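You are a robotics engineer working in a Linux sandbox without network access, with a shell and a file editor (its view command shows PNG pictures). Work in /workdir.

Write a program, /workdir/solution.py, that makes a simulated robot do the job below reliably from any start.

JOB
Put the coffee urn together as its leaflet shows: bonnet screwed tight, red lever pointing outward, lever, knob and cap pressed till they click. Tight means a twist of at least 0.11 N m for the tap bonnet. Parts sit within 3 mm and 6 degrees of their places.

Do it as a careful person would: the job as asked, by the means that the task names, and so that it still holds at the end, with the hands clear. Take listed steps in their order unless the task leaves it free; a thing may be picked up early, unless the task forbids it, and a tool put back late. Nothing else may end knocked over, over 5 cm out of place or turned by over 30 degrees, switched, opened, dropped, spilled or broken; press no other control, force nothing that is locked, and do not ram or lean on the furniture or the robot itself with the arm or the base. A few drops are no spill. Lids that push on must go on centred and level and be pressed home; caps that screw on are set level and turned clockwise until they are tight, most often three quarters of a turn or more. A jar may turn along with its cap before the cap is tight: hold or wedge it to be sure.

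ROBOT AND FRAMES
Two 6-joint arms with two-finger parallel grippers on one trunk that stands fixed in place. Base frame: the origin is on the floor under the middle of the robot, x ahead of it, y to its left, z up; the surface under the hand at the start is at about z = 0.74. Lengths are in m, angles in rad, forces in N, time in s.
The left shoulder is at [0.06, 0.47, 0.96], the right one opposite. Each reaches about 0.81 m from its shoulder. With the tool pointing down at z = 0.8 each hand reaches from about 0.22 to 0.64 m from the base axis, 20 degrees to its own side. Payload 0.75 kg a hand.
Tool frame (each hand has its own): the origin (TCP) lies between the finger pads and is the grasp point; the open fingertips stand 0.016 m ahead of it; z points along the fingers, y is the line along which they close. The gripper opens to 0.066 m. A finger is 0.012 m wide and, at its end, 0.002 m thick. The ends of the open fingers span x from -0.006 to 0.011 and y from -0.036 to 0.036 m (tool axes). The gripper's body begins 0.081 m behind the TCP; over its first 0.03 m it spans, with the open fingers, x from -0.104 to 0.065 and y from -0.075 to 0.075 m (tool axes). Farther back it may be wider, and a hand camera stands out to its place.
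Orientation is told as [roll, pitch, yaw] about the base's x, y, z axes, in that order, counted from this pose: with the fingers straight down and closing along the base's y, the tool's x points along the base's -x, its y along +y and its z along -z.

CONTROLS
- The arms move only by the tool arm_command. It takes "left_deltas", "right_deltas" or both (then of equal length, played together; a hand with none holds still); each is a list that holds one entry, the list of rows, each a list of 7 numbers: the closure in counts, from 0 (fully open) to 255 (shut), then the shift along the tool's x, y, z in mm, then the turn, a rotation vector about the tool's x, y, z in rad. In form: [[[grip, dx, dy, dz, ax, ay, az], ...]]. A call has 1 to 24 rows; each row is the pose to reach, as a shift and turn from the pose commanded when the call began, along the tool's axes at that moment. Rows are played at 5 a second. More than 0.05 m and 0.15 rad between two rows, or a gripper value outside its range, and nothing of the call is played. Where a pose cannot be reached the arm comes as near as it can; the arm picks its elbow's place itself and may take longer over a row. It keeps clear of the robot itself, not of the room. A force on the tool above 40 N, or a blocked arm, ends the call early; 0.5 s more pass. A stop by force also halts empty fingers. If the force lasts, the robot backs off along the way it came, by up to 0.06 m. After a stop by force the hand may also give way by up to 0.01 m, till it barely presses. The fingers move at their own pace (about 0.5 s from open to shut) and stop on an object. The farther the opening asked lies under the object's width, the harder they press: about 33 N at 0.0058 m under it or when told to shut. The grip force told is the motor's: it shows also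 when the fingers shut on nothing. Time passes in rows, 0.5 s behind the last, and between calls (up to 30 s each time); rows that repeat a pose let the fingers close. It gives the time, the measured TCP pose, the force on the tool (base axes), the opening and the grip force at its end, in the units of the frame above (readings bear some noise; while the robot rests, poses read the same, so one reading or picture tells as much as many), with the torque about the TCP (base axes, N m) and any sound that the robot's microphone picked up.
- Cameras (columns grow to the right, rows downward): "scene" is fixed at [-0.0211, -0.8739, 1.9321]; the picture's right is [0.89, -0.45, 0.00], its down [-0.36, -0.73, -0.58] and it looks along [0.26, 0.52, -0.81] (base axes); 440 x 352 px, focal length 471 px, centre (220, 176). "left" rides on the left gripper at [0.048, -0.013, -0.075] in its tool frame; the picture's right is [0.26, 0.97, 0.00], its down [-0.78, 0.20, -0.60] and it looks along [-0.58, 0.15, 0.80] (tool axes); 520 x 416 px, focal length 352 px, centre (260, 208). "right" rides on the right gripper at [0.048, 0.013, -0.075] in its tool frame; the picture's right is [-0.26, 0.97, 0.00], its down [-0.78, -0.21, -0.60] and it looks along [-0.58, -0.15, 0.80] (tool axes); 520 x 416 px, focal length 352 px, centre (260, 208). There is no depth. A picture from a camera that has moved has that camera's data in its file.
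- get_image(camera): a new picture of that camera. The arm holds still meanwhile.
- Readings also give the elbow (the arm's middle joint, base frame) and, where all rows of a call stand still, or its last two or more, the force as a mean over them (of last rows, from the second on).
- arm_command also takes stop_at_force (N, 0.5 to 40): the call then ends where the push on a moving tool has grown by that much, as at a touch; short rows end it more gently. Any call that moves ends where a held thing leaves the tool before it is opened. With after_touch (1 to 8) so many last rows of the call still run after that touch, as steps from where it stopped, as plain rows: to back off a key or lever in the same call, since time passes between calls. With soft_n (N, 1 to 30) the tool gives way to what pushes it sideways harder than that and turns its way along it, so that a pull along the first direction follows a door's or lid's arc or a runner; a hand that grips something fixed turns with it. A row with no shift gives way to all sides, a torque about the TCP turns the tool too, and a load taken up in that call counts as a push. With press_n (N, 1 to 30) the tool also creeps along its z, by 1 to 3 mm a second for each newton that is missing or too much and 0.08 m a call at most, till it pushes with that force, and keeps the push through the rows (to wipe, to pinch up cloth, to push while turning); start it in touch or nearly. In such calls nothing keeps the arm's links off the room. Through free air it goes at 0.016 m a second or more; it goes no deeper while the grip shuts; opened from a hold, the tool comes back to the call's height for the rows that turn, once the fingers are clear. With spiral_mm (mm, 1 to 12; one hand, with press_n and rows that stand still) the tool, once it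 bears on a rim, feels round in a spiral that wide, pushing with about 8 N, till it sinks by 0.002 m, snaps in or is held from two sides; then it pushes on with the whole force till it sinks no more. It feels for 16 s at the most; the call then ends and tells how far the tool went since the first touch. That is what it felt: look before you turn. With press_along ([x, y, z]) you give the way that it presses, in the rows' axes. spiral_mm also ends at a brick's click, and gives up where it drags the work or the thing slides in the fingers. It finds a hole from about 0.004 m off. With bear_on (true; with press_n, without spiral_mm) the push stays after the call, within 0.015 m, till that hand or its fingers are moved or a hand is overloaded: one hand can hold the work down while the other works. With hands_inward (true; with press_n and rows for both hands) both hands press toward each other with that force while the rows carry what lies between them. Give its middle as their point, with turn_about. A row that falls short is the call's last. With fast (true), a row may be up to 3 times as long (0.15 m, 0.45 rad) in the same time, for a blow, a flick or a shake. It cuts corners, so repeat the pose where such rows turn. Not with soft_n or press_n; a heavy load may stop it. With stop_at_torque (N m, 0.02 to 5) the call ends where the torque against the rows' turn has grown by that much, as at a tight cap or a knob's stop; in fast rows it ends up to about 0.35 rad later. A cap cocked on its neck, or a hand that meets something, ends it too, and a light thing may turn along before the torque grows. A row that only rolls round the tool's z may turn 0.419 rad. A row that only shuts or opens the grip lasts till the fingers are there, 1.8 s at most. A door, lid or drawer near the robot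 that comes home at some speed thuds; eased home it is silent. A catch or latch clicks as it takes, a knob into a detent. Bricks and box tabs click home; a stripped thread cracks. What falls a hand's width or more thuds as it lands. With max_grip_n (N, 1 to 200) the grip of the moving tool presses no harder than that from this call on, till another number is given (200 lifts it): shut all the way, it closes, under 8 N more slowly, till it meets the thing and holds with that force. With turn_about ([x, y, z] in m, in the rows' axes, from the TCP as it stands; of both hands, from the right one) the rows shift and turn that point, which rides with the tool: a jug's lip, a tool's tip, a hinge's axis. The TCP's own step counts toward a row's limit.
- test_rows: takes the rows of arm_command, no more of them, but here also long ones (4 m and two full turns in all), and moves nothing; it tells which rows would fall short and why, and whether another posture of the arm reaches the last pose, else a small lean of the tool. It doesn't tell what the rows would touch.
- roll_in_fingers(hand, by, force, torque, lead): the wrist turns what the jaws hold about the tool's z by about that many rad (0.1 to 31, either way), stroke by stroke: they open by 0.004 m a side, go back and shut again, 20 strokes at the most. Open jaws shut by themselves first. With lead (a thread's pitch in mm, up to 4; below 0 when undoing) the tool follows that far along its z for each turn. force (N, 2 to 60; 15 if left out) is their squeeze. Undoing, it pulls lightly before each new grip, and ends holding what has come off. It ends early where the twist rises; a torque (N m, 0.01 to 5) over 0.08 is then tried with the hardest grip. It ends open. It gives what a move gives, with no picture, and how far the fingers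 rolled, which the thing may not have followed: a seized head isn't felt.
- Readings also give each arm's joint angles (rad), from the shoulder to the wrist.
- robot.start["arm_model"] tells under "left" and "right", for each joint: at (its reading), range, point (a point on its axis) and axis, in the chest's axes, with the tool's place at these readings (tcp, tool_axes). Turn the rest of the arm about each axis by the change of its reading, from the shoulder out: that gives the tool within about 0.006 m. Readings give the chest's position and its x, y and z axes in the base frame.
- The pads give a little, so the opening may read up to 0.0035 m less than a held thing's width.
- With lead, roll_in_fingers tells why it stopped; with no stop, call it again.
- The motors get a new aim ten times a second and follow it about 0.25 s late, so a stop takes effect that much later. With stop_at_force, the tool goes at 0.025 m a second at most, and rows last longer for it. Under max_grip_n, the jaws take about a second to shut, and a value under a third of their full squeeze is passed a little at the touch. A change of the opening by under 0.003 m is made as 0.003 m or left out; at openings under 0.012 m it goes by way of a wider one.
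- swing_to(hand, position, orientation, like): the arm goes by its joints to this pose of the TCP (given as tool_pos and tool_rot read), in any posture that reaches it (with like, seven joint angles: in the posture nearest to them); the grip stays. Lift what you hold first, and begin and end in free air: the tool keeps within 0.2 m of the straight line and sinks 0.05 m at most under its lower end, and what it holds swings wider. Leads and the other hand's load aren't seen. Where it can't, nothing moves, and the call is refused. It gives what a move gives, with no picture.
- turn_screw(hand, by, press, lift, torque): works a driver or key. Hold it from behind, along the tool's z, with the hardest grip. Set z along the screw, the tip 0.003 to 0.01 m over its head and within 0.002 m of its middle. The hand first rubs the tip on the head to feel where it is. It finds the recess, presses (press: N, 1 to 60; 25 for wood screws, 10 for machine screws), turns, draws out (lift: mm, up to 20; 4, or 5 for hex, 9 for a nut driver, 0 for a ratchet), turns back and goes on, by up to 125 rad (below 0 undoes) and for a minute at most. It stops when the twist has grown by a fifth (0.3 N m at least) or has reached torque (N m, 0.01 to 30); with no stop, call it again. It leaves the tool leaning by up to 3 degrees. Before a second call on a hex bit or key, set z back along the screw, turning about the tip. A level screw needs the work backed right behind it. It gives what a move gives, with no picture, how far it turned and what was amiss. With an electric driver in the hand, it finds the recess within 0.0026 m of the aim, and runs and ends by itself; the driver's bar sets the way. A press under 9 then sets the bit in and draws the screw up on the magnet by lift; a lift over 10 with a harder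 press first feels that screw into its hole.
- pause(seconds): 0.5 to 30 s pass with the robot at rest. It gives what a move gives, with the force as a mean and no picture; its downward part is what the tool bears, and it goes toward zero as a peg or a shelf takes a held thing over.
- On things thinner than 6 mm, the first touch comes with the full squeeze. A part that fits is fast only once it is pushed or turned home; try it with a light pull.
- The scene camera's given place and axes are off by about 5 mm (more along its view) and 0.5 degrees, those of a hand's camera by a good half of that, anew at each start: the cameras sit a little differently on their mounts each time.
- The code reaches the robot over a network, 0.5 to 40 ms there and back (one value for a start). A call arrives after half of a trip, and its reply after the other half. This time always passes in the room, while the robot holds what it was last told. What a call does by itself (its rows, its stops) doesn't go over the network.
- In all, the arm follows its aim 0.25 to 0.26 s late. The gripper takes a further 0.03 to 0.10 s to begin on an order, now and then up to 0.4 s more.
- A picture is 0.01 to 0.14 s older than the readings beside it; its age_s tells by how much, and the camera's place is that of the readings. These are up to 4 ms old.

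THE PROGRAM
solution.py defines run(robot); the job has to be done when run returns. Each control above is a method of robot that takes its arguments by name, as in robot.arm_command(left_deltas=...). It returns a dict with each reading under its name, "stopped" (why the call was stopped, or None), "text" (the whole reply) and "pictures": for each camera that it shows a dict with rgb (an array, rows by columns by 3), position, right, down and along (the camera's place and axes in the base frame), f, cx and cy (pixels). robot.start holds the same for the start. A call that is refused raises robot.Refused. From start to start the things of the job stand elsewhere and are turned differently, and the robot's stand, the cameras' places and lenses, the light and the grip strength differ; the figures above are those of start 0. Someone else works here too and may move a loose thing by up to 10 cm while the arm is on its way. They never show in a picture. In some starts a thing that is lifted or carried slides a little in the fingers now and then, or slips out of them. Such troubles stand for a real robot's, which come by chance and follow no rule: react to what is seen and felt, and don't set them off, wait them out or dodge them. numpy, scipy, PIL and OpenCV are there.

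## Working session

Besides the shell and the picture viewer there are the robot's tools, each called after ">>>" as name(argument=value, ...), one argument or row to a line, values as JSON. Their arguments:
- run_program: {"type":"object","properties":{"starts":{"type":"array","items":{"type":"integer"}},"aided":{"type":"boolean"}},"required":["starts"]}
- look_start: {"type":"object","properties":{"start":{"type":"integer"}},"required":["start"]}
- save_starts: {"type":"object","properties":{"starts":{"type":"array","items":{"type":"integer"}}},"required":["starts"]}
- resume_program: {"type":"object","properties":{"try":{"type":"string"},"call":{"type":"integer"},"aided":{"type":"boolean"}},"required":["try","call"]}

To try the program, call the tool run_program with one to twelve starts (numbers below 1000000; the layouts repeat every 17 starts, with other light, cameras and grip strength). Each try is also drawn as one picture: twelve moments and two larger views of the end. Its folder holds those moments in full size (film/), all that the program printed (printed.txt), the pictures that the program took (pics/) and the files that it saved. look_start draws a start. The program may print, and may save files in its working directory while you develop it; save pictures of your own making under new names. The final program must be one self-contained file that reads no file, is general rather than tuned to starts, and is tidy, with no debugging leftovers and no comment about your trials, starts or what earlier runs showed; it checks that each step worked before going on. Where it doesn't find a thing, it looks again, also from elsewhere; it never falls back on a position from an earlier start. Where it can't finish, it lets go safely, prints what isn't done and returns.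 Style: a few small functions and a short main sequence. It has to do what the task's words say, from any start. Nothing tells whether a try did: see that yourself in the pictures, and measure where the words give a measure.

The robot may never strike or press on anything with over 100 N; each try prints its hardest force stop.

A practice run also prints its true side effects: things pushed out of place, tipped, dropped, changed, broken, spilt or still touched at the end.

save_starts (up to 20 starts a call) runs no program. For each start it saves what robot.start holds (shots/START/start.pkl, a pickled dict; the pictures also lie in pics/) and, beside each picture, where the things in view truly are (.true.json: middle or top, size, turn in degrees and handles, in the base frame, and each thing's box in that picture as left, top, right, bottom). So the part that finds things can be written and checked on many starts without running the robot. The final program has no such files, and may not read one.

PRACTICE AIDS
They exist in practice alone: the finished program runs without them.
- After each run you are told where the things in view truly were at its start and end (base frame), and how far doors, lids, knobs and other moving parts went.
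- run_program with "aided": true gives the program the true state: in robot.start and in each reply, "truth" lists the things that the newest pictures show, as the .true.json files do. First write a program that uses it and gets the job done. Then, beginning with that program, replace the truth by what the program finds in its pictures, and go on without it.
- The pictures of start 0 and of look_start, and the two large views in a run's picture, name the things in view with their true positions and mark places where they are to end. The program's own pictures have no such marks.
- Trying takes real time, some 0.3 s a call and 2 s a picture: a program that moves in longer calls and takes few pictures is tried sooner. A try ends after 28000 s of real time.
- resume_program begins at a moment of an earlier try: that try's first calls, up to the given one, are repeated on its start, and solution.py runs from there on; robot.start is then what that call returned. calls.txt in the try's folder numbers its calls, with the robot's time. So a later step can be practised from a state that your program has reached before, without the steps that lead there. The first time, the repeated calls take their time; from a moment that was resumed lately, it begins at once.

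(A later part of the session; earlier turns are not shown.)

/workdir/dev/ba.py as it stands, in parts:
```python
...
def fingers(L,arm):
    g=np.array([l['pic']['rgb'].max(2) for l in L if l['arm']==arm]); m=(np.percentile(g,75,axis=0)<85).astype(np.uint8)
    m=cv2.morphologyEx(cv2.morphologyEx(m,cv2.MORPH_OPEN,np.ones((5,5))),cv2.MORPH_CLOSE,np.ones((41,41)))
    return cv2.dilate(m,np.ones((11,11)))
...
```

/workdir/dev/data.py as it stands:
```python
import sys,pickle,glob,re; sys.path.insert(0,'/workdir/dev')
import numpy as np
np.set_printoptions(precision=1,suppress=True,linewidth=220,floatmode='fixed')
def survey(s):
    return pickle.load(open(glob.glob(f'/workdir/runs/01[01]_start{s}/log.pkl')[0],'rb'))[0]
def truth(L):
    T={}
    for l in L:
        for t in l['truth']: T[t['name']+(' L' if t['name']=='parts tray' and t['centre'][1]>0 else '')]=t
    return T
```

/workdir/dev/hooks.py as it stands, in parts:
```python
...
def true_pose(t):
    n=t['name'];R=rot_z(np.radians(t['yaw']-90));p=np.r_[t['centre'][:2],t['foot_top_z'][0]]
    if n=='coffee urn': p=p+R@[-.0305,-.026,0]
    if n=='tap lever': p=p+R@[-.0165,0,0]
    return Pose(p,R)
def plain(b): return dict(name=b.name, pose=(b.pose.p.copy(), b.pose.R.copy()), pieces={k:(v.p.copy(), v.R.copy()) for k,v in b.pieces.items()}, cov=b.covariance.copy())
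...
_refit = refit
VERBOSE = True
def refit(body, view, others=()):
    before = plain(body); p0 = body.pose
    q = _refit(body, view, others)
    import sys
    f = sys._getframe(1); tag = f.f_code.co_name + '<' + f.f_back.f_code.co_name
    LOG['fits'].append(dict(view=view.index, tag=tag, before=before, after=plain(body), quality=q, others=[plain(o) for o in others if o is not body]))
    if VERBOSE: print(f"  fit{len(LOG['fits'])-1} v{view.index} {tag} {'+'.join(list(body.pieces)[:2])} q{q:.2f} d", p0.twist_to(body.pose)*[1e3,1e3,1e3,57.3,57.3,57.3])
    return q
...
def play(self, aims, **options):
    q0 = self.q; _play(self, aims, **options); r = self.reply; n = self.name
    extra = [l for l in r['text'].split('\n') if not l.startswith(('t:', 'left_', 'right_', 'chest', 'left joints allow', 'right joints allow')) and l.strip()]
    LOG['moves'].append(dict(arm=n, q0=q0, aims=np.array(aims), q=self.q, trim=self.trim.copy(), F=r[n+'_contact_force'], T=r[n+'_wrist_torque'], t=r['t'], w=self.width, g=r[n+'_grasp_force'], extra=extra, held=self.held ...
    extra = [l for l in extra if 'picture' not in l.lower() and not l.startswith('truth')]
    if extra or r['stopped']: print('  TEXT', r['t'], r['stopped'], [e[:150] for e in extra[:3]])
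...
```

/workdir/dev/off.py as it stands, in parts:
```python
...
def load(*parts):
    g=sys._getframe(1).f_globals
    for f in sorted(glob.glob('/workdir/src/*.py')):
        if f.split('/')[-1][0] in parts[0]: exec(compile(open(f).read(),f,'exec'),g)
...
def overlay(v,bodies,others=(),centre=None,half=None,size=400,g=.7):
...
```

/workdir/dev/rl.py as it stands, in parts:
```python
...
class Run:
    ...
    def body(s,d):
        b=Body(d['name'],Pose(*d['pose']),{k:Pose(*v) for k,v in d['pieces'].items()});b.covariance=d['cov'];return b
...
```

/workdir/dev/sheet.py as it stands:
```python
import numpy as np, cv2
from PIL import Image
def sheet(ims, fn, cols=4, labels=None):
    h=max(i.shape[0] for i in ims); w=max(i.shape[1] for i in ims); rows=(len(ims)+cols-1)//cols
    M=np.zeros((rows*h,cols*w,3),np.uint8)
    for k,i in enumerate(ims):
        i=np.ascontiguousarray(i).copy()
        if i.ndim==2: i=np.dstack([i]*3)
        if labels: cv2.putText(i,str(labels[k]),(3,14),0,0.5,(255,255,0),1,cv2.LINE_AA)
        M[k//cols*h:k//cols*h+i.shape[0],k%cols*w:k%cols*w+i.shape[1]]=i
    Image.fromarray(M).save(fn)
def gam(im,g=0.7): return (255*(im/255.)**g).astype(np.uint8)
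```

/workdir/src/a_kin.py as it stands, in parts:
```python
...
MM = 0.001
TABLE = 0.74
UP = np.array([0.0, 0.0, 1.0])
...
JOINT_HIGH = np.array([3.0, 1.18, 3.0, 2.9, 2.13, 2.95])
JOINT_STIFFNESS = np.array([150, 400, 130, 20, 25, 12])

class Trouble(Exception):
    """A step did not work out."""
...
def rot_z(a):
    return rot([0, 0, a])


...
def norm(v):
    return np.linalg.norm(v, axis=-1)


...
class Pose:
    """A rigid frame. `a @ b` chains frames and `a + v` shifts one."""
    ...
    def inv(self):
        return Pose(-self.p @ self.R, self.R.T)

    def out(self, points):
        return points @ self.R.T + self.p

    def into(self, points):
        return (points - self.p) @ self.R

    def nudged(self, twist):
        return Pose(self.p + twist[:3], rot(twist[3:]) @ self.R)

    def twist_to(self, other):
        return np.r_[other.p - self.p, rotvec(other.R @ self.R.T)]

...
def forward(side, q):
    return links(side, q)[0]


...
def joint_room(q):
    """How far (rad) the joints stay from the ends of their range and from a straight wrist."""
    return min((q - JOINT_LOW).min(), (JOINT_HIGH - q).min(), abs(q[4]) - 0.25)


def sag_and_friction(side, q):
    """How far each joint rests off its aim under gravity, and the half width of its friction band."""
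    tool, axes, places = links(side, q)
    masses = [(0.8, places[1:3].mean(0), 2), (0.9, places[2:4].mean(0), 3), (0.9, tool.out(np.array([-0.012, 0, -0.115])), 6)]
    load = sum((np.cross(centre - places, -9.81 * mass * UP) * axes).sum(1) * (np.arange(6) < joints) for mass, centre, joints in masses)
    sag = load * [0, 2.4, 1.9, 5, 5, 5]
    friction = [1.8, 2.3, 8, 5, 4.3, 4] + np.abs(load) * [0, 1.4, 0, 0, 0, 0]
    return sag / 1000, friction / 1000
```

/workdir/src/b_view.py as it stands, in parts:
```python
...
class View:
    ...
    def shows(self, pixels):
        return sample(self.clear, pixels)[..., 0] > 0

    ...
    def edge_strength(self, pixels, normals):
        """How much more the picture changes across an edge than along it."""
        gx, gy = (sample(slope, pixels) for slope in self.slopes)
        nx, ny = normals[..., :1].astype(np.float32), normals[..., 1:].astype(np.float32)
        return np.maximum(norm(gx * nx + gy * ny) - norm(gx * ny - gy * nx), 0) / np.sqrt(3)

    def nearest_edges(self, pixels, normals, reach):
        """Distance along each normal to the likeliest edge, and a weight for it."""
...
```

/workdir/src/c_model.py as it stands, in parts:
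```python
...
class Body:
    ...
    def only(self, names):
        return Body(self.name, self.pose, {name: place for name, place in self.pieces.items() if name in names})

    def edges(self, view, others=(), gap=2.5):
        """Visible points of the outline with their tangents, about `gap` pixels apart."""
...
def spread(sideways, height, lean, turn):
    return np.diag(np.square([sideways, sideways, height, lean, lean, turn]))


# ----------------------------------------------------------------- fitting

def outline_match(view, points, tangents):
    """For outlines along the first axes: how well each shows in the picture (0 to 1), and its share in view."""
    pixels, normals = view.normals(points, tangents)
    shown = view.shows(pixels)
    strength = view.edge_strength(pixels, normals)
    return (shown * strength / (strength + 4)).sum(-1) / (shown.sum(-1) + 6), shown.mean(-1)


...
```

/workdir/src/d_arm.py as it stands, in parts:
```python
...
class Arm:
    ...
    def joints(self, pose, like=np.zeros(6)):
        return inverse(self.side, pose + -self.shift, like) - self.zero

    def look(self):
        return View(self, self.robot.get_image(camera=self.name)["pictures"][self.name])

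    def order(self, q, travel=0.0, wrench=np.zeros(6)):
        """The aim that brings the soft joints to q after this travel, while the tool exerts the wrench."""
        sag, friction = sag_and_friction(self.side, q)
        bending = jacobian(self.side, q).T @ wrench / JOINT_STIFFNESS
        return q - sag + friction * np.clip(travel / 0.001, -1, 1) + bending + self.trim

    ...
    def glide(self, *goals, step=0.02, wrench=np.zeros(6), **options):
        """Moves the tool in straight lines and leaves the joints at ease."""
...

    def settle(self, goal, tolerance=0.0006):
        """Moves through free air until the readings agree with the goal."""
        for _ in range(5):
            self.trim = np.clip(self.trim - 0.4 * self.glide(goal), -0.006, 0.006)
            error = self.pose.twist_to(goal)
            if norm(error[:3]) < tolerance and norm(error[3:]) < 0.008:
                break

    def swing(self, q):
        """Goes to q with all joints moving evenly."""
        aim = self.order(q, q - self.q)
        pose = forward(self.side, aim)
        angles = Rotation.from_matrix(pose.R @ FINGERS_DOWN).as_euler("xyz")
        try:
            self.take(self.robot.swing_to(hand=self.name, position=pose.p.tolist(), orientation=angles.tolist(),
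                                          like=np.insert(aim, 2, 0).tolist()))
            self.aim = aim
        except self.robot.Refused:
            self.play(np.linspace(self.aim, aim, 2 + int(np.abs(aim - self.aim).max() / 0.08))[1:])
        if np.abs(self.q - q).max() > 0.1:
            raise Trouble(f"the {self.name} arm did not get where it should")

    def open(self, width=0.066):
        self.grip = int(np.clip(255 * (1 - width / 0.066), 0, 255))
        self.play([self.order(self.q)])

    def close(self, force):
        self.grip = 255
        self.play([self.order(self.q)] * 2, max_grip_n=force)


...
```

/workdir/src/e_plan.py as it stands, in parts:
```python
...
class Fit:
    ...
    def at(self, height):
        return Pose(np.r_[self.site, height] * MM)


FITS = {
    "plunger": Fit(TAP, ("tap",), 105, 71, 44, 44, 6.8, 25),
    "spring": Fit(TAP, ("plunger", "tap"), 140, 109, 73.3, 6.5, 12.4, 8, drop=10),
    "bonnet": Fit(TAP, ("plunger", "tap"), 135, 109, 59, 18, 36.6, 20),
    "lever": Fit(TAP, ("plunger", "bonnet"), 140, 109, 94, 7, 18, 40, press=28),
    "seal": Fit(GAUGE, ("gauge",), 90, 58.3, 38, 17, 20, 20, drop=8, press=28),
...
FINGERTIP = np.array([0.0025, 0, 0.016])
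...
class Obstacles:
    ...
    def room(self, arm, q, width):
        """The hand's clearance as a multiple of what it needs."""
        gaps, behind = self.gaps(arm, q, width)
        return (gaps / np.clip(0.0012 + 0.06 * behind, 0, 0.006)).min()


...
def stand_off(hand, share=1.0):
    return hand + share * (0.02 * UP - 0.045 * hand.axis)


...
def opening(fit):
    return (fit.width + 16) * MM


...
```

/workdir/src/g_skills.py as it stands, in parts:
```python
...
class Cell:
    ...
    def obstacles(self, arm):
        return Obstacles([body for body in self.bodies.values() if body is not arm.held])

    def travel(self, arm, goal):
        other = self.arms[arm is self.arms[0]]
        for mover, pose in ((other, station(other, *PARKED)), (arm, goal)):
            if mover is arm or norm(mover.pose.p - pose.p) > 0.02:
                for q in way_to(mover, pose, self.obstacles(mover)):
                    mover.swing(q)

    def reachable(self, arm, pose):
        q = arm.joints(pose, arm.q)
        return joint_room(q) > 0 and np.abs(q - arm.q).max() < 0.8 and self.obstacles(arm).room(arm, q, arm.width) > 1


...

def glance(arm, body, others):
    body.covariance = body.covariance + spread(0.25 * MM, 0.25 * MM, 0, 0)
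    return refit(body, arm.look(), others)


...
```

```bash
cd /workdir/dev && python3 - <<'E'
from off import *
q0,base,R=pickle.load(open('../runs/014_start18/log.pkl','rb'))
P0=forward(-1,q0);B=forward(-1,base)
for tag,aim,q,qr,F,T,t in R[12:]:
    a=B.twist_to(forward(-1,aim))*1000;d=P0.twist_to(forward(-1,q))*1000
    print(f'{tag:6}',a[:3],d[:3],(d-a)[:3],'  ',a[3:],(d-a)[3:],F)
E
```

```text
zero5  [0.0 0.0 0.0] [-0.1  0.5  1.4] [-0.1  0.5  1.4]    [0.0 0.0 0.0] [-0.1 -4.9 -0.9] [ 0.9 -0.2 -0.3]
st1    [-0.9  1.0 -0.4] [-1.3  1.3  1.3] [-0.4  0.3  1.7]    [ 0.3  3.2 -0.1] [ 5.5 -1.6 -1.1] [2.8 2.9 1.1]
st2    [-1.8  2.1 -0.9] [-1.3  1.3  1.2] [ 0.5 -0.8  2.1]    [ 0.6  6.4 -0.2] [ 5.2 -4.8 -1.0] [1.4 1.7 0.9]
st3    [-2.7  3.1 -1.3] [-2.7  1.4  1.1] [ 0.0 -1.7  2.4]    [ 0.9  9.6 -0.4] [ 2.9 -3.3 -2.6] [-2.9 -4.1 -2.6]
st4    [-3.7  4.1 -1.7] [-3.3  2.3  1.6] [ 0.4 -1.8  3.3]    [ 1.2 12.7 -0.5] [ 4.2 -5.4 -1.9] [-3.1 -3.4 -1.5]
st5    [-4.6  5.2 -2.2] [-4.7  3.8  1.8] [-0.1 -1.4  4.0]    [ 1.4 15.9 -0.6] [ 5.6 -7.5 -1.2] [-3.0 -2.5 -2.0]
st6    [-5.5  6.2 -2.6] [-5.3  4.4  1.9] [ 0.2 -1.8  4.5]    [ 1.7 19.1 -0.7] [ 6.6 -7.5 -2.2] [-4.1 -4.5 -2.7]
st7    [-6.5  7.2 -3.0] [-5.7  4.8  2.0] [ 0.8 -2.4  5.0]    [ 1.9 22.3 -0.8] [  6.3 -10.6  -2.1] [-3.1 -4.4 -0.6]
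st8    [-7.4  8.3 -3.5] [-7.7  6.8  1.3] [-0.3 -1.5  4.8]    [ 2.2 25.5 -0.9] [  6.6 -11.1  -1.4] [-3.9 -4.6 -2.7]
st9    [-8.3  9.3 -3.9] [-8.4  8.1  1.1] [-0.1 -1.2  5.0]    [ 2.4 28.7 -1.0] [  9.7 -10.8  -0.9] [-2.4 -3.5 -1.3]
st10   [-9.3 10.3 -4.3] [-8.9  8.7  1.0] [ 0.4 -1.6  5.3]    [ 2.6 31.9 -1.1] [  9.5 -14.0  -0.8] [-2.5 -3.4 -2.0]
st9    [-8.3  9.3 -3.9] [-8.9  8.7  1.1] [-0.6 -0.6  5.0]    [ 2.4 28.7 -1.0] [  9.7 -10.8  -0.9] [-2.7 -2.6 -0.8]
st8    [-7.4  8.3 -3.5] [-8.4  8.4  1.0] [-1.0  0.1  4.5]    [ 2.2 25.5 -0.9] [10.0 -7.6 -1.0] [-0.7 -0.9 -0.2]
st7    [-6.5  7.2 -3.0] [-7.5  7.2  1.1] [-1.0 -0.0  4.1]    [ 1.9 22.3 -0.8] [ 9.1 -2.7 -1.1] [-0.8 -1.5 -0.4]
st6    [-5.5  6.2 -2.6] [-6.5  6.5  1.2] [-1.0  0.3  3.8]    [ 1.7 19.1 -0.7] [ 9.3  0.4 -1.2] [-2.3 -1.2 -0.6]
st5    [-4.6  5.2 -2.2] [-5.2  5.8  1.3] [-0.6  0.6  3.5]    [ 1.4 15.9 -0.6] [ 4.1 -3.7 -2.9] [-0.3 -0.2  1.7]
st4    [-3.7  4.1 -1.7] [-4.9  5.5  1.3] [-1.2  1.4  3.0]    [ 1.2 12.7 -0.5] [ 4.4 -0.5 -3.0] [1.4 1.1 1.3]
st3    [-2.7  3.1 -1.3] [-3.6  4.3  1.2] [-0.9  1.2  2.5]    [ 0.9  9.6 -0.4] [ 4.7  2.7 -3.1] [-0.2  0.2  1.0]
st2    [-1.8  2.1 -0.9] [-2.2  3.7 -0.7] [-0.4  1.6  0.2]    [ 0.6  6.4 -0.2] [ 4.4 -1.8 -2.7] [2.9 3.9 1.7]
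st1    [-0.9  1.0 -0.4] [-1.6  2.6 -1.3] [-0.7  1.6 -0.9]    [ 0.3  3.2 -0.1] [ 3.5  3.1 -0.8] [ 1.1  0.9 -1.1]
st0    [0.0 0.0 0.0] [-0.9  2.1 -1.2] [-0.9  2.1 -1.2]    [0.0 0.0 0.0] [ 1.0  1.9 -0.4] [1.7 2.6 0.1]
st-1   [ 0.9 -1.0  0.4] [ 0.4  1.0 -1.2] [-0.5  2.0 -1.6]    [-0.3 -3.2  0.1] [ 1.3  5.1 -0.5] [2.9 3.3 0.6]
st-2   [ 1.8 -2.1  0.9] [ 1.2 -0.1 -1.1] [-0.6  2.0 -2.0]    [-0.7 -6.4  0.3] [-1.5  6.1  0.2] [3.2 2.7 0.3]
st-3   [ 2.7 -3.1  1.3] [ 2.7 -1.0 -1.1] [-0.0  2.1 -2.4]    [-1.0 -9.6  0.4] [-2.7  8.2 -0.6] [1.1 1.8 0.6]
st-4   [ 3.6 -4.2  1.7] [ 3.9 -1.8 -2.3] [ 0.3  2.4 -4.0]    [ -1.4 -12.7   0.5] [-1.8 10.6 -0.7] [5.5 5.5 1.1]
st-5   [ 4.5 -5.2  2.2] [ 5.2 -2.9 -2.0] [ 0.7  2.3 -4.2]    [ -1.7 -15.9   0.7] [-1.1 11.6 -0.1] [4.1 4.0 0.3]
st-6   [ 5.4 -6.3  2.6] [ 6.2 -4.4 -1.8] [ 0.8  1.9 -4.4]    [ -2.1 -19.1   0.8] [-4.5  8.5 -0.4] [5.8 6.0 1.8]
st-7   [ 6.3 -7.3  3.1] [ 6.0 -4.6 -1.6] [-0.3  2.7 -4.7]    [ -2.5 -22.3   0.9] [-3.0 10.0 -0.5] [4.7 5.0 1.3]
st-8   [ 7.1 -8.4  3.5] [ 7.5 -6.7 -2.1] [ 0.4  1.7 -5.6]    [ -2.9 -25.5   1.1] [-4.1 12.1 -3.3] [4.5 6.0 2.0]
st-9   [ 8.0 -9.5  3.9] [ 9.0 -8.1 -1.4] [ 1.0  1.4 -5.3]    [ -3.3 -28.6   1.2] [-8.5  7.1 -2.1] [5.5 5.9 1.8]
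st-10  [  8.9 -10.5   4.4] [ 9.5 -8.7 -1.3] [ 0.6  1.8 -5.7]    [ -3.8 -31.8   1.4] [-7.5  9.5 -2.3] [3.6 4.3 1.2]
st-9   [ 8.0 -9.5  3.9] [ 9.5 -8.8 -1.2] [ 1.5  0.7 -5.1]    [ -3.3 -28.6   1.2] [-7.9  6.3 -2.1] [4.8 5.2 1.3]
st-8   [ 7.1 -8.4  3.5] [ 8.7 -8.0 -1.1] [ 1.6  0.4 -4.6]    [ -2.9 -25.5   1.1] [-5.7  6.1  4.2] [3.1 4.4 0.7]
st-7   [ 6.3 -7.3  3.1] [ 8.5 -7.9 -1.0] [ 2.2 -0.6 -4.1]    [ -2.5 -22.3   0.9] [-4.5  4.0  5.0] [3.4 3.9 0.6]
st-6   [ 5.4 -6.3  2.6] [ 7.0 -7.0 -1.3] [ 1.6 -0.7 -3.9]    [ -2.1 -19.1   0.8] [-4.0  2.7  3.7] [4.0 5.2 1.8]
st-5   [ 4.5 -5.2  2.2] [ 5.9 -6.9 -1.6] [ 1.4 -1.7 -3.8]    [ -1.7 -15.9   0.7] [-6.8  1.5  2.6] [ 0.0 -0.3 -1.6]
st-4   [ 3.6 -4.2  1.7] [ 4.5 -5.6 -1.4] [ 0.9 -1.4 -3.1]    [ -1.4 -12.7   0.5] [-5.6 -0.6  4.3] [ 0.3 -0.6 -1.4]
st-3   [ 2.7 -3.1  1.3] [ 2.6 -4.0 -1.3] [-0.1 -0.9 -2.6]    [-1.0 -9.6  0.4] [-5.6 -1.1  5.0] [-1.9 -2.2 -2.7]
st-2   [ 1.8 -2.1  0.9] [ 2.3 -3.9 -0.4] [ 0.5 -1.8 -1.3]    [-0.7 -6.4  0.3] [-5.4 -5.1  3.2] [-1.7 -3.0 -2.2]
st-1   [ 0.9 -1.0  0.4] [ 1.3 -3.0  1.0] [ 0.4 -2.0  0.6]    [-0.3 -3.2  0.1] [-0.3 -0.9  3.0] [-3.4 -3.9 -2.4]
st0    [0.0 0.0 0.0] [ 0.3 -2.0  1.0] [ 0.3 -2.0  1.0]    [0.0 0.0 0.0] [-0.9 -5.5  3.8] [-2.8 -4.3 -3.3]
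```

```bash
cd /workdir/dev && cat > t11.py <<'E'
from rl import *
r=Run(sys.argv[1]);M=r.L['moves']
rows=[]
for i,m in enumerate(M):
    if m['arm']!='right' or len(m['aims'])<4 or m['held']: continue
    a=m['aims'];q=m['q'];S=sag_and_friction(-1,q)
    last=a[-4]-a[-5] if len(a)>4 else a[-4]-m['q0']
    rows.append((i,a[-2]+S[0]-q,np.sign(a[-2]-a[-1]),a[-1]+S[0]-m['q0'],S[1]))
for i,lag,sg,w,b in rows[:48]: print(i,'want',(w*1000).round().astype(int),'lag*dir',lag*sg*1000, 'model',b[1:2]*1000)
L=np.array([r_[1]*r_[2] for r_ in rows])*1000;W=np.abs([r_[3] for r_ in rows])*1000;SG=np.array([r_[2] for r_ in rows])
for j in range(6):
    for s in (1,-1):
        m=(W[:,j]>25)&(SG[:,j]==s);print(j,s,m.sum(),'%.1f +- %.1f'%(L[m,j].mean(),L[m,j].std()),end='   ')
    print()
E
python3 t11.py 013
```

```text
1 want [  51   57 -103   -7   50   49] lag*dir [ 1.0 15.2  3.7  1.5  2.6  0.3] model [15.6]
2 want [-104 -103  190   19  -92 -105] lag*dir [-3.6 17.8  7.0  2.3  5.7 -1.3] model [14.9]
4 want [ -32   85 -100   -1    9  -34] lag*dir [ 5.4  7.2  9.0  3.4  4.4 12.6] model [8.0]
5 want [  70 -176  194    7   -8   64] lag*dir [3.2 8.5 3.6 1.3 5.1 4.1] model [6.2]
6 want [ -49  206  -30  -58 -192   25] lag*dir [ 3.3 11.1  5.3  2.0  9.3 -2.6] model [7.4]
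7 want [-13  74  13 -28 -89  21] lag*dir [-1.3  8.0  9.4  7.4  9.0 10.1] model [7.7]
26 want [  9 -77 -69   2 150  -5] lag*dir [ 2.6 17.6  8.5  1.3  8.3  4.0] model [15.1]
28 want [ 54  55 -85 -15  44  53] lag*dir [-3.2  9.4 -0.3  1.1  0.9 -2.5] model [14.9]
29 want [-113  -99  169   33  -88 -114] lag*dir [ 0.5 15.5  6.5  6.1  0.2  4.8] model [14.2]
31 want [-44  68 -98  -5  21 -50] lag*dir [-0.7  8.9  6.0  4.0  3.7 -2.3] model [9.5]
32 want [ 102 -127  198   10  -40  114] lag*dir [ 5.8 11.9  8.3  0.0  0.9  7.1] model [8.0]
33 want [ -84  178  -57  -82 -129   16] lag*dir [ 6.4  5.5 10.8  5.5  7.2  0.9] model [9.0]
34 want [-20  58  11 -42 -68  35] lag*dir [ 3.3 12.8  0.2  4.6  1.6  7.5] model [9.1]
35 want [ -3   4 -12   1   5   4] lag*dir [ 2.9 -0.2  8.8  3.0  1.0  8.7] model [9.2]
38 want [  47 -183  -49  116  222 -106] lag*dir [ 0.8  8.0  5.2  2.3 -3.8  6.6] model [8.7]
40 want [  41   87 -148   -4   71   29] lag*dir [ 1.3 21.2 10.2  4.8  2.8  1.1] model [15.2]
41 want [ -87 -148  268    8 -135  -61] lag*dir [ 0.9 19.3  5.6  4.4  0.3  0.0] model [14.2]
43 want [ -40   71 -107   -2   25  -45] lag*dir [-0.3  7.6  4.7  0.7  2.6  4.8] model [10.3]
44 want [  88 -134  209    5  -49  100] lag*dir [ 4.3  9.7  2.6  0.3 -1.0  5.6] model [8.8]
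45 want [ -78  148  -46  -46 -132  -14] lag*dir [ 7.2 11.5  2.8  1.3  2.6 -6.0] model [9.6]
46 want [-20  53   8 -25 -64  16] lag*dir [-0.9  7.7  7.6  5.5  4.2  5.5] model [9.8]
47 want [ 4 -5  0  0  1  1] lag*dir [ 3.2 11.1  5.7  3.7  5.6  0.6] model [9.8]
150 want [   8 -134   10    5  122   -3] lag*dir [ 2.9 19.7 -0.3  5.8  4.6  2.3] model [13.9]
152 want [  28 -102  188    7  -91    0] lag*dir [ 1.9 15.1  4.6  2.8  4.6 -1.8] model [14.8]
153 want [ -50  227 -428  -23  202   28] lag*dir [ 1.0 15.3 -0.2  0.0 -1.1  0.4] model [16.2]
155 want [-46  64 -98  -9  18 -46] lag*dir [-1.0 11.1  6.1  5.2 -3.6 -0.9] model [9.5]
156 want [ 106 -127  194   15  -42  112] lag*dir [ 2.3 10.4  3.9  6.4  1.5  1.1] model [8.1]
157 want [ -85  165  -39  -63 -150   -2] lag*dir [ 0.5 13.0  8.4  5.8 10.0  8.5] model [9.0]
158 want [-15  59  15 -36 -76  36] lag*dir [ 5.6 11.8 10.0  4.7 12.6 -3.3] model [9.1]
159 want [ -6   4   2   2 -11 -12] lag*dir [5.5 7.6 6.5 2.8 7.6 4.7] model [9.1]
160 want [-5 -2  4 -2 -3 -1] lag*dir [ 4.5 11.7  5.5  2.4  2.7  7.8] model [9.1]
161 want [-3 -3 -4  4 -1 -5] lag*dir [ 0.8 10.8  5.6  0.8  5.6  3.4] model [9.1]
162 want [ 2 -2  3 -6  3  1] lag*dir [ 0.8  6.5  4.6 -0.8  9.2 -2.0] model [9.1]
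182 want [ -19 -102  -29  -12  132   16] lag*dir [ 3.0 16.4  9.1  4.0  8.4 -1.1] model [15.1]
184 want [ 51 -61 110  -6 -53  46] lag*dir [ 0.7 17.2  5.6  4.4  1.2  2.3] model [15.1]
185 want [-100  139 -258   15  125  -92] lag*dir [-0.1 25.0 12.4  2.4  1.3  0.7] model [15.8]
187 want [ 78  33 -44 -13  17  83] lag*dir [ 4.3 15.1 13.5  4.4  7.8  4.8] model [10.6]
188 want [-156  -53   73   31  -28 -174] lag*dir [ 0.3 16.8 10.4  2.7  5.3  2.0] model [10.2]
189 want [  81   99   22  -24 -128  106] lag*dir [-0.6 13.5  4.2  8.5  3.3  8.3] model [10.6]
190 want [  1  51   5  -9 -56   9] lag*dir [ 2.1 17.1  1.5  6.5  3.7 10.7] model [10.8]
191 want [ 3  8 -9 -3  1 10] lag*dir [ 1.7 13.2 10.1 -1.6  5.9  2.3] model [10.9]
215 want [  -8  -57 -116   -3  175    1] lag*dir [ 2.3 19.4  2.4  0.5  2.1  0.0] model [15.1]
217 want [ 50 -21  37 -11 -16  54] lag*dir [ 0.6 13.6  0.2  5.5 -1.5  3.4] model [15.1]
218 want [-112   61 -112   17   55 -110] lag*dir [-2.7 10.7  9.9  1.0  7.7  1.2] model [15.5]
220 want [ -13   78 -124    7   46  -23] lag*dir [ 2.1  8.0 -0.2  3.4 -3.3  0.2] model [10.6]
221 want [  16 -152  240  -20  -85   47] lag*dir [ 9.2 11.1  5.5  8.1  1.1 12.0] model [9.0]
222 want [  -7  183  -75  -31 -112   38] lag*dir [ 0.5 11.9 -1.7  8.0 -1.8 10.7] model [10.0]
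223 want [ -5  59  -6 -31 -52  34] lag*dir [1.2 9.0 7.4 6.6 2.4 4.6] model [10.2]
0 1 16 1.4 +- 2.3   0 -1 23 0.8 +- 2.7   
1 1 33 12.9 +- 4.6   1 -1 24 15.2 +- 4.1   
2 1 25 4.9 +- 2.9   2 -1 22 6.1 +- 4.0   
3 1 7 2.4 +- 2.4   3 -1 15 5.5 +- 3.7   
4 1 21 2.6 +- 4.2   4 -1 31 3.5 +- 3.4   
5 1 24 4.1 +- 4.7   5 -1 17 2.6 +- 3.8   
```

```bash
cd /workdir/dev && python3 rl.py 013 17 36 v63 v64 v75 v76 v44 v52 v97 v98; python3 - <<'E'
import pickle
L=pickle.load(open('/workdir/runs/013_start18/log.pkl','rb'))
for m in L['moves'][30:40]: print(m['t'],m['w'],m['g'],len(m['aims']))
E
```

```text
88.3 0.0384 0.0 1
92.1 0.0285 0.1 5
93.9 0.0285 0.1 6
96.0 0.0285 0.1 7
97.4 0.0285 0.0 4
98.8 0.0285 0.1 4
99.7 0.0175 0.1 2
100.7 0.0285 0.0 1
102.6 0.0285 0.1 7
104.9 0.066 0.1 1
```

View /workdir/view/a.png

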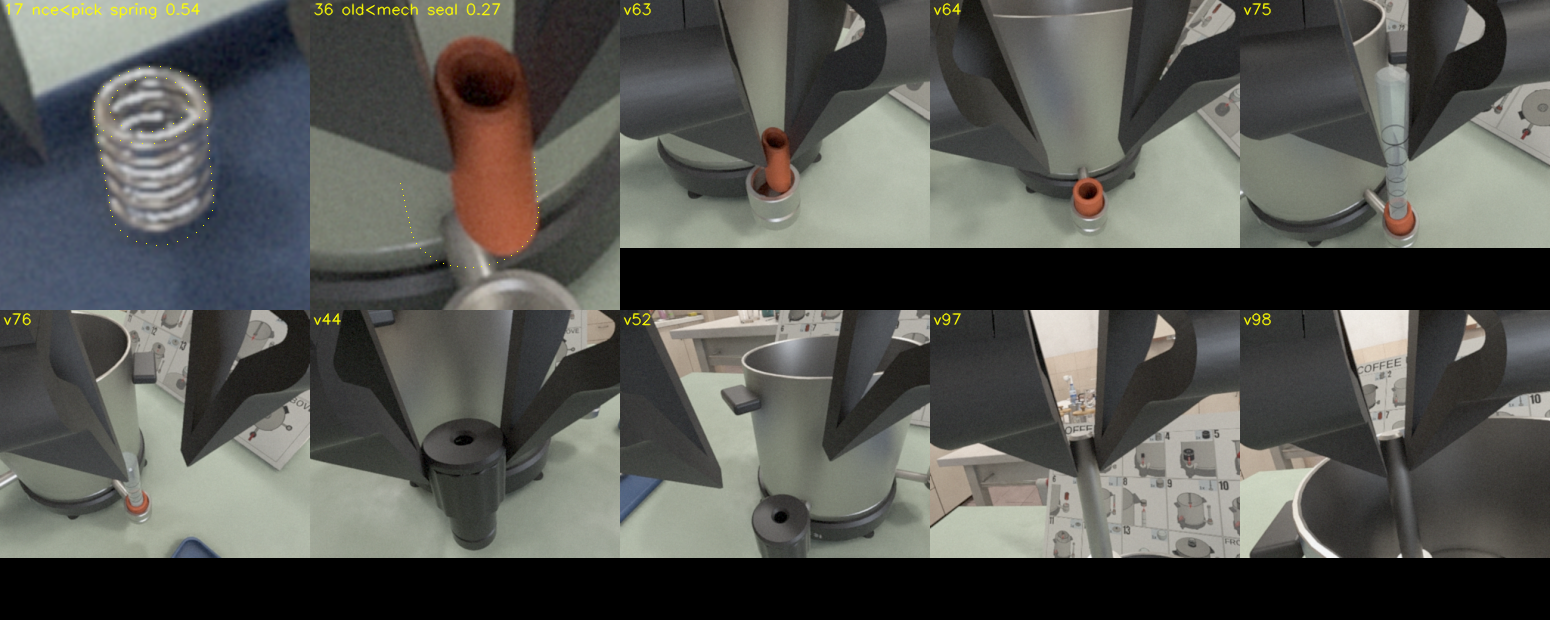

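```bash
cd /workdir && ls runs/00[2-5]*/pics/*.png runs/007*/pics/*.png runs/008*/pics/*.png | grep -v "/000_" | tr '\n' ' '; ls pics view
```

```text
runs/003_start0/pics/006_right.png runs/005_start0/pics/004_right.png runs/005_start0/pics/007_right.png runs/005_start0/pics/009_right.png runs/005_start0/pics/011_right.png runs/005_start0/pics/015_left.png runs/005_start0/pics/017_left.png runs/005_start0/pics/020_left.png runs/005_start0/pics/022_left.png pics:

view:
a.png
b.png
left.png
m0.png
m1.png
m2.png
right.png
s0.png
s1.png
s2.png
```

```bash
cd /workdir/dev && python3 - <<'E'
from sheet import *
import glob
F=sorted(glob.glob('../runs/005_start0/pics/0[0-2][1-9]*_*.png')+glob.glob('../runs/005_start0/pics/020*.png'))
sheet([cv2.resize(np.array(Image.open(f).convert('RGB'))[::-1,::-1],(325,260),interpolation=cv2.INTER_AREA) for f in F],'../view/a.png',4,[f[-13:] for f in F])
E
```

```text
(no output)
```

View /workdir/view/a.png

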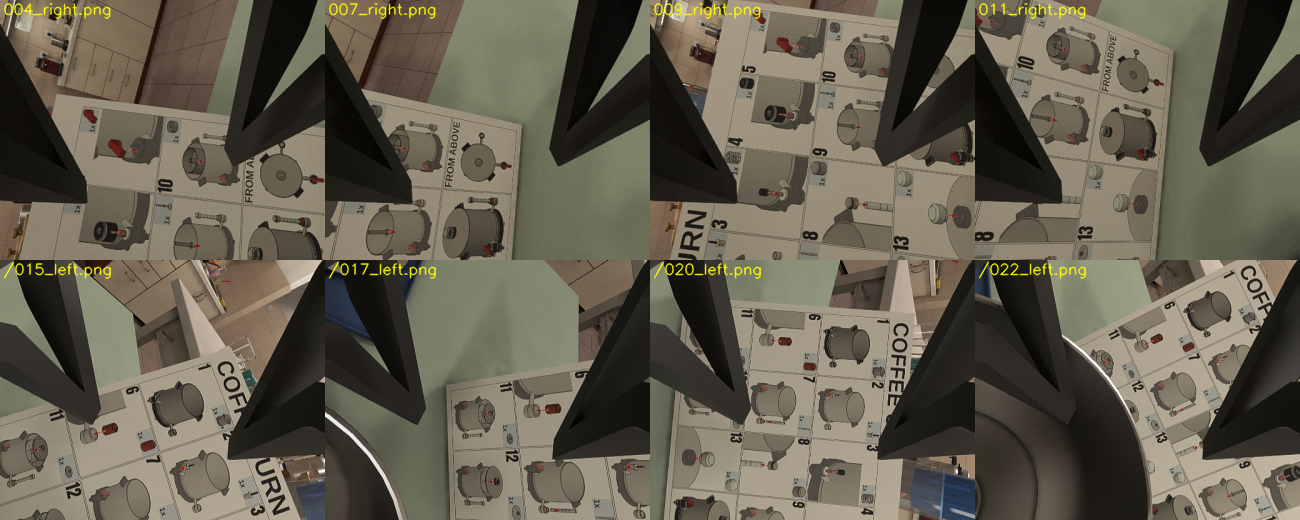

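```bash
cd /workdir/dev && python3 - <<'E'
from sheet import *
def c(f,box,k,rotk):
    im=np.array(Image.open('../runs/005_start0/pics/'+f).convert('RGB'))[::-1,::-1]
    x0,y0,x1,y1=[int(v*1.6) for v in box];im=gam(im[y0:y1,x0:x1],0.6)
    return cv2.resize(np.rot90(im,rotk),None,fx=k,fy=k,interpolation=cv2.INTER_CUBIC)
sheet([c('009_right.png',(70,0,200,260),2.2,-1),c('011_right.png',(30,30,200,260),1.9,-1)],'../view/a.png',2)
E
```

```text
(no output)
```

View /workdir/view/a.png

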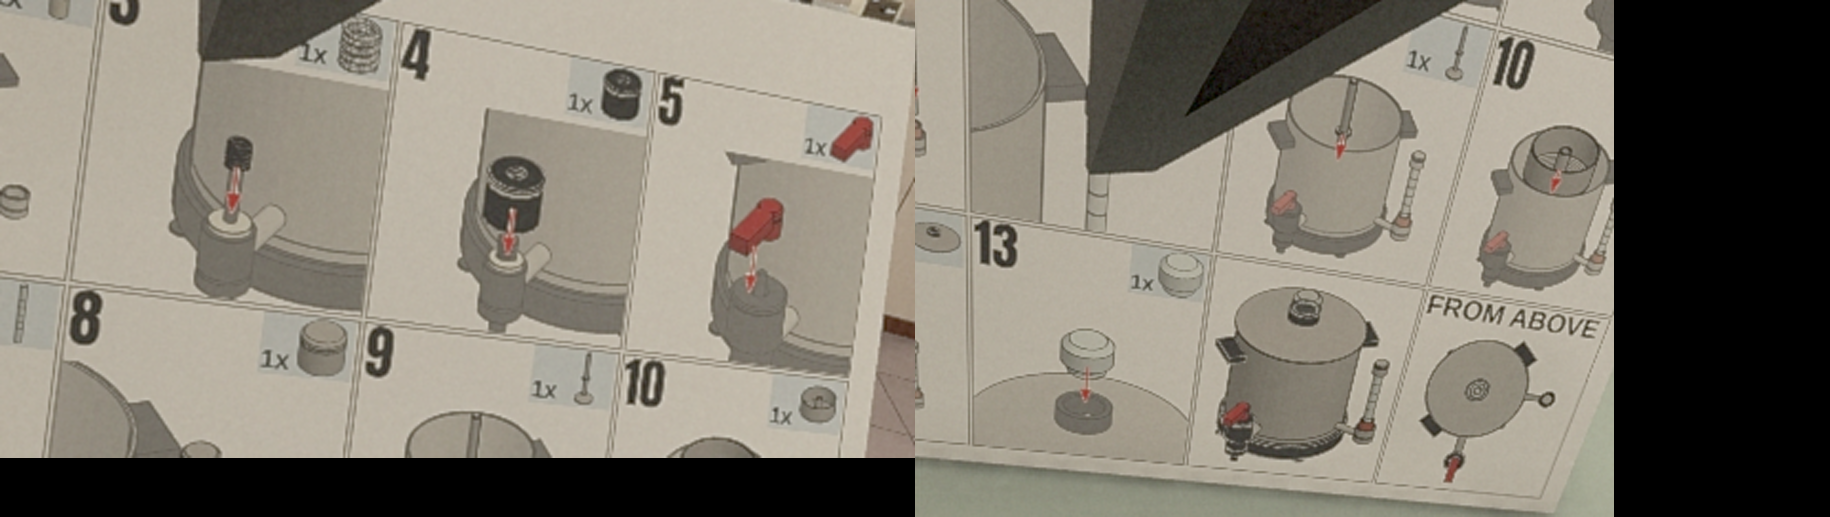

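```bash
cd /workdir && python3 - <<'E'
p='src/a_kin.py';s=open(p).read()
s=s.replace("[150, 400, 130, 20, 25, 12]","[50, 265, 227, 12, 37, 10]")
s=s.replace("friction = [1.8, 2.3, 8, 5, 4.3, 4] + np.abs(load) * [0, 1.4, 0, 0, 0, 0]","friction = [1.3, 3.5, 6.5, 4.3, 3.5, 3.5] + np.abs(load) * [0, 1.4, 0, 0, 0, 0]")
open(p,'w').write(s)

p='src/c_model.py';s=open(p).read()
a=s.index('def outline_match(')
s=s[:a]+'''def outline_match(view, pixels, normals):
    """How well outlines, given along the leading axes, show in the picture: from 0 to 1."""
    shown, strength = view.shows(pixels), view.edge_strength(pixels, normals)
    return (shown * strength / (strength + 4)).sum(-1) / (shown.sum(-1) + 6)


def image_motion(view, points, normals):
    """Pixels that points move along their normals for each metre of shift."""
    local = view.camera.into(points)
    return (np.c_[normals, -(normals * local[:, :2]).sum(1) / local[:, 2]] * view.f / local[:, 2:]) @ view.camera.R.T


def shown_edges(body, view, others):
    points, tangents = body.edges(view, others)
    pixels, normals = view.normals(points, tangents)
    shown = view.shows(pixels)
    return points[shown], pixels[shown], normals[shown]


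def best_shift(body, views, others):
    """The shift, within the body's uncertainty, at which its outline shows best."""
    outlines = [(view, *shown_edges(body, view, others)) for view in views]
    outlines = [entry for entry in outlines if len(entry[1]) >= 12]
    if not outlines:
        return None
    variances, axes = np.linalg.eigh(body.covariance[:3, :3])
    pixel = min(np.median(norm(points - view.camera.p)) / view.f for view, points, _, _ in outlines)
    step = max(1.5 * pixel, 0.3 * variances.prod() ** (1 / 6))
    grid = np.array(list(itertools.product(*(step * np.arange(-n, n + 1) for n in 3 * np.sqrt(variances) // step))))
    unlikely = (grid**2 / variances).sum(1)
    shifts, score = grid[unlikely < 10] @ axes.T, -0.005 * unlikely[unlikely < 10]
    for view, points, _, normals in outlines:
        some = slice(None, None, 1 + len(points) // 140)
        score += outline_match(view, view.pixels(points[some] + shifts[:, None]), normals[some]) / len(outlines)
    return shifts[score.argmax()]


def refit(body, views, others=()):
    """Updates the body's pose from pictures. Returns how well its outline shows in them, or 0 when it is out of view."""
    others = [other for other in others if other is not body]
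    prior, certainty = body.pose, np.linalg.inv(body.covariance)
    shift = best_shift(body, views, others)
    if shift is None:
        return 0.0
    body.pose = prior + shift
    for reach in (7, 5, 4, 3, 2, 2):
        information, pull = certainty.copy(), certainty @ body.pose.twist_to(prior)
        for view in views:
            points, pixels, normals = shown_edges(body, view, others)
            distance, weight = view.nearest_edges(pixels, normals, reach)
            weight *= 60 / (weight.sum() + 60)
            motion = image_motion(view, points, normals)
            rows = np.c_[motion, np.cross(points - body.pose.p, motion)]
            evidence = rows.T @ (rows * weight[:, None])
            doubt = np.linalg.inv(np.eye(6) + evidence @ CAMERA_DOUBT)
            information += doubt @ evidence
            pull += doubt @ rows.T @ (weight * distance)
        body.pose = body.pose.nudged(np.linalg.solve(information, pull))
    body.covariance = np.linalg.inv((information + information.T) / 2)
    outlines = [(view, *shown_edges(body, view, others)[1:]) for view in views]
    return np.average([outline_match(*entry) for entry in outlines], weights=[len(entry[1]) + 1 for entry in outlines])
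'''
s=s.replace('''# ----------------------------------------------------------------- fitting
''','''# ----------------------------------------------------------------- fitting

CAMERA_DOUBT = spread(0.15 * MM, 0.15 * MM, 0, 0)

''')
open(p,'w').write(s)

p='src/d_arm.py';s=open(p).read()
s=s.replace('''        self.grip = 255
        self.play([self.order(self.q)] * 2, max_grip_n=force)
''','''        self.grip, aim = 255, self.order(self.q)
        for _ in range(6):
            self.play([aim] * 4, max_grip_n=force)
            if self.reply[f"{self.name}_grasp_force"] > 0.6 * min(force, 20):
                break
''')
a=s.index('    def settle(');b=s.index('    def swing(')
s=s[:a]+'''    def settle(self, goal, tolerance=0.0008):
        """Moves through free air until the readings agree with the goal."""
        for _ in range(4):
            self.trim = np.clip(self.trim - 0.25 * self.glide(goal), -0.005, 0.005)
            error = self.pose.twist_to(goal)
            if norm(error[:3] * [1, 1, 0.6]) < tolerance and norm(error[3:]) < 0.012:
                break

'''+s[b:]
s=s.replace('''        aim = self.order(q, q - self.q)
        pose = forward''','''        self.trim *= 0.5
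        aim = self.order(q, q - self.q)
        pose = forward''')
open(p,'w').write(s)

p='src/g_skills.py';s=open(p).read()
a=s.index('def glance(')
s=s[:a]+'''def aside(cell, arm, hand):
    """Hand poses to both sides of this one, as far as the arm can take them."""
    poses = []
    for sign in (1, -1):
        tries = [hand + sign * sideways * hand.R[:, 1] for sideways in (0.03, 0.02, 0.01)]
        poses.append(next((pose for pose in tries if cell.reachable(arm, pose, hand)), hand))
    return poses


def pick(cell, part, route):
    arm, fit, others = route.arm, FITS[part.name], list(cell.bodies.values())
    arm.open(opening(fit))
    above = stand_off(part.pose @ route.grasp)
    cell.travel(arm, max(aside(cell, arm, above), key=lambda pose: norm(pose.p - above.p)))
    views = [arm.look()]
    part.covariance = spread(3 * MM, 2 * MM, 0.01, 0.05)
    refit(part, views, others)
    arm.glide(stand_off(part.pose @ route.grasp, 0.9), stand_off(part.pose @ route.grasp, 0.3))
    part.covariance = spread(1.5 * MM, 2 * MM, 0.01, 0.05)
    refit(part, views + [arm.look()], others)
    arm.settle(part.pose @ route.grasp, 0.0012)
    arm.close(fit.squeeze)
    if abs(arm.width - fit.width * MM) > 0.005:
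        arm.open(opening(fit))
        arm.glide(stand_off(arm.pose))
        raise Trouble(f"missed the {part.name}")
    arm.held, arm.in_hand = part, arm.pose.inv() @ part.pose
    arm.in_hand.p[1] = 0
    arm.glide(arm.pose + 0.04 * UP)


def check_hold(arm, view, others=()):
    """Finds how the held part sits between the fingers."""
    part, tool = arm.held, arm.pose
    pinch = tool.out(FINGERTIP - [0, 0, 0.004])
    swing = np.r_[np.cross(tool.R[:, 1], part.pose.p - pinch), tool.R[:, 1]] * 0.015
    sideways = np.r_[tool.R[:, 1], 0, 0, 0] * MM
    part.covariance = spread(0.4 * MM, 1.0 * MM, 0.005, 0.05) + np.outer(swing, swing) + np.outer(sideways, sideways)
    quality = refit(part, [view], others)
    arm.in_hand = tool.inv() @ part.pose
    return quality


def release(arm):
    fit = FITS[arm.held.name]
    arm.held = None
    arm.open(opening(fit))
    arm.glide(stand_off(arm.pose))


def lower(arm, goal, step=0.003):
    """Lowers the held part toward its goal until something stops it. Returns the height that is left."""
    heights = [arm.held.pose.p[2] - goal.p[2]]
    while heights[-1] > 0.001 and (len(heights) < 3 or heights[-3] - heights[-1] > 0.5 * step):
        arm.glide((goal + max(heights[-1] - step, 0) * UP) @ arm.in_hand.inv())
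        heights.append(arm.held.pose.p[2] - goal.p[2])
    return heights[-1]


def push(arm, hand, force, at):
    """Bears down with this force at a point, keeping the hand over its pose."""
    hand = hand + np.clip(arm.pose.p[2] - hand.p[2], 0, None) * UP
    q = arm.joints(hand, arm.q)
    aim = arm.order(q, arm.joints(hand + -0.003 * UP, q) - q, np.r_[force, np.cross(at - hand.p, force)])
    arm.play([(arm.aim + aim) / 2, aim, aim])


def set_down(cell, route):
    arm = route.arm
    goal = Pose(route.spot.p, route.spot.R @ rot_z(route.turn))
    cell.travel(arm, (goal + 0.04 * UP) @ arm.in_hand.inv())
    check_hold(arm, arm.look())
    arm.settle((goal + 0.006 * UP) @ arm.in_hand.inv())
    lower(arm, goal + -0.004 * UP)
    arm.held.pose = Pose(np.r_[arm.held.pose.p[:2], TABLE], rot_z(arm.held.pose.yaw))
    release(arm)


def scout(cell, name, route):
    """Measures where a part is to go, with the empty hand in nearly the posture that will bring it."""
    arm, fit, urn = route.arm, FITS[name], cell.urn
    hand = urn.pose @ fit.at(fit.entry + 8) @ Pose(R=rot_z(route.turn)) @ route.grasp
    arm.open()
    first, second = aside(cell, arm, stand_off(hand + -min(fit.hold, 30) * MM * UP * (name != "pump"), 0.7))
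    cell.travel(arm, first)
    views = [arm.look()]
    arm.glide(second)
    views.append(arm.look())
    urn.covariance = spread(4 * MM, 2.5 * MM, 0.003, 0.015)
    refit(urn, views)
    site, rest = urn.only(fit.guides), urn.only(set(urn.pieces) - set(fit.guides))
    site.covariance = spread(2.5 * MM, 2 * MM, 0.0005, 0.0005)
    refit(site, views, [rest])
    return site, rest
'''
s=s.replace('''    def reachable(self, arm, pose):
        q = arm.joints(pose, arm.q)
        return joint_room(q) > 0 and np.abs(q - arm.q).max() < 0.8 and self.obstacles(arm).room(arm, q, arm.width) > 1
''','''    def reachable(self, arm, pose, near):
        q, like = arm.joints(pose), arm.joints(near)
        return joint_room(q) > 0 and np.abs(q - like).max() < 0.6 and self.obstacles(arm).room(arm, q, arm.width) > 1.5
''')
open(p,'w').write(s)

p='dev/hooks.py';s=open(p).read()
s=s.replace("def refit(body, view, others=()):\n    before = plain(body); p0 = body.pose\n    q = _refit(body, view, others)","def refit(body, views, others=()):\n    before = plain(body); p0 = body.pose; view = views[-1]\n    q = _refit(body, views, others)")
s=s.replace("dict(view=view.index, tag","dict(view=view.index, views=[v.index for v in views], tag")
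s=s.replace("tag = f.f_code.co_name + '<' + f.f_back.f_code.co_name","tag = f.f_code.co_name")
open(p,'w').write(s)
E
cd dev && cat > t12.py <<'E'
from rl import *
r=Run('013')
for i0,vs in ((0,[16,17]),(10,[28,29]),(18,[36,37]),(28,[55,56])):
    v,b0,b1,o,f=r.fit(i0);V=[r.view(k) for k in vs];b0.pieces={k:p for k,p in b0.pieces.items() if k in('urn','tap','gauge')}
    b0.pose=true_pose(V[0].truth['urn']);P=b0.pose
    b0.covariance=spread(4*MM,2.5*MM,.003,.015);t=time.time();q=refit(b0,V);print('urn %.2f'%q,P.twist_to(b0.pose)*[1e3,1e3,1e3,57,57,57],'%.2fs'%(time.time()-t))
    g=['tap'] if i0<20 else ['gauge'];site,rest=b0.only(g),b0.only(set(b0.pieces)-set(g));site.covariance=spread(2.5*MM,2*MM,.0005,.0005)
    q=refit(site,V,[rest]);print('  site %.2f'%q,b0.pose.twist_to(site.pose)[:3]*1e3,np.sqrt(np.diag(site.covariance))[:3]*1e3)
    if i0==0: ims=[overlay(V[0],[b0]),overlay(V[0],[site],[rest],site.pose.out(np.array([.133,0,.055])),.03,416)]
ims+=[overlay(V[0],[site],[rest],site.pose.out(np.array([0,.124,.05])),.03,416)]
sheet(ims,'../view/a.png',3)
E
python3 t12.py
```

```text
urn 0.56 [-9.1  2.7  4.4 -0.0  0.2  0.4] 0.27s
  site 0.57 [-0.1 -0.0  0.4] [0.2 0.2 0.5]
urn 0.57 [-9.6  2.7  3.6  0.0  0.5  0.3] 0.28s
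  site 0.56 [ 0.2 -0.0  0.1] [0.3 0.2 0.5]
urn 0.57 [-9.1  2.5  3.6  0.1  0.4  0.3] 0.22s
  site 0.55 [-0.4  0.0  0.8] [0.4 0.2 0.6]
urn 0.51 [-10.7   3.0   4.4  -0.3   0.1   1.1] 0.24s
  site 0.51 [-0.0 -0.1  0.3] [0.2 0.3 0.4]
```

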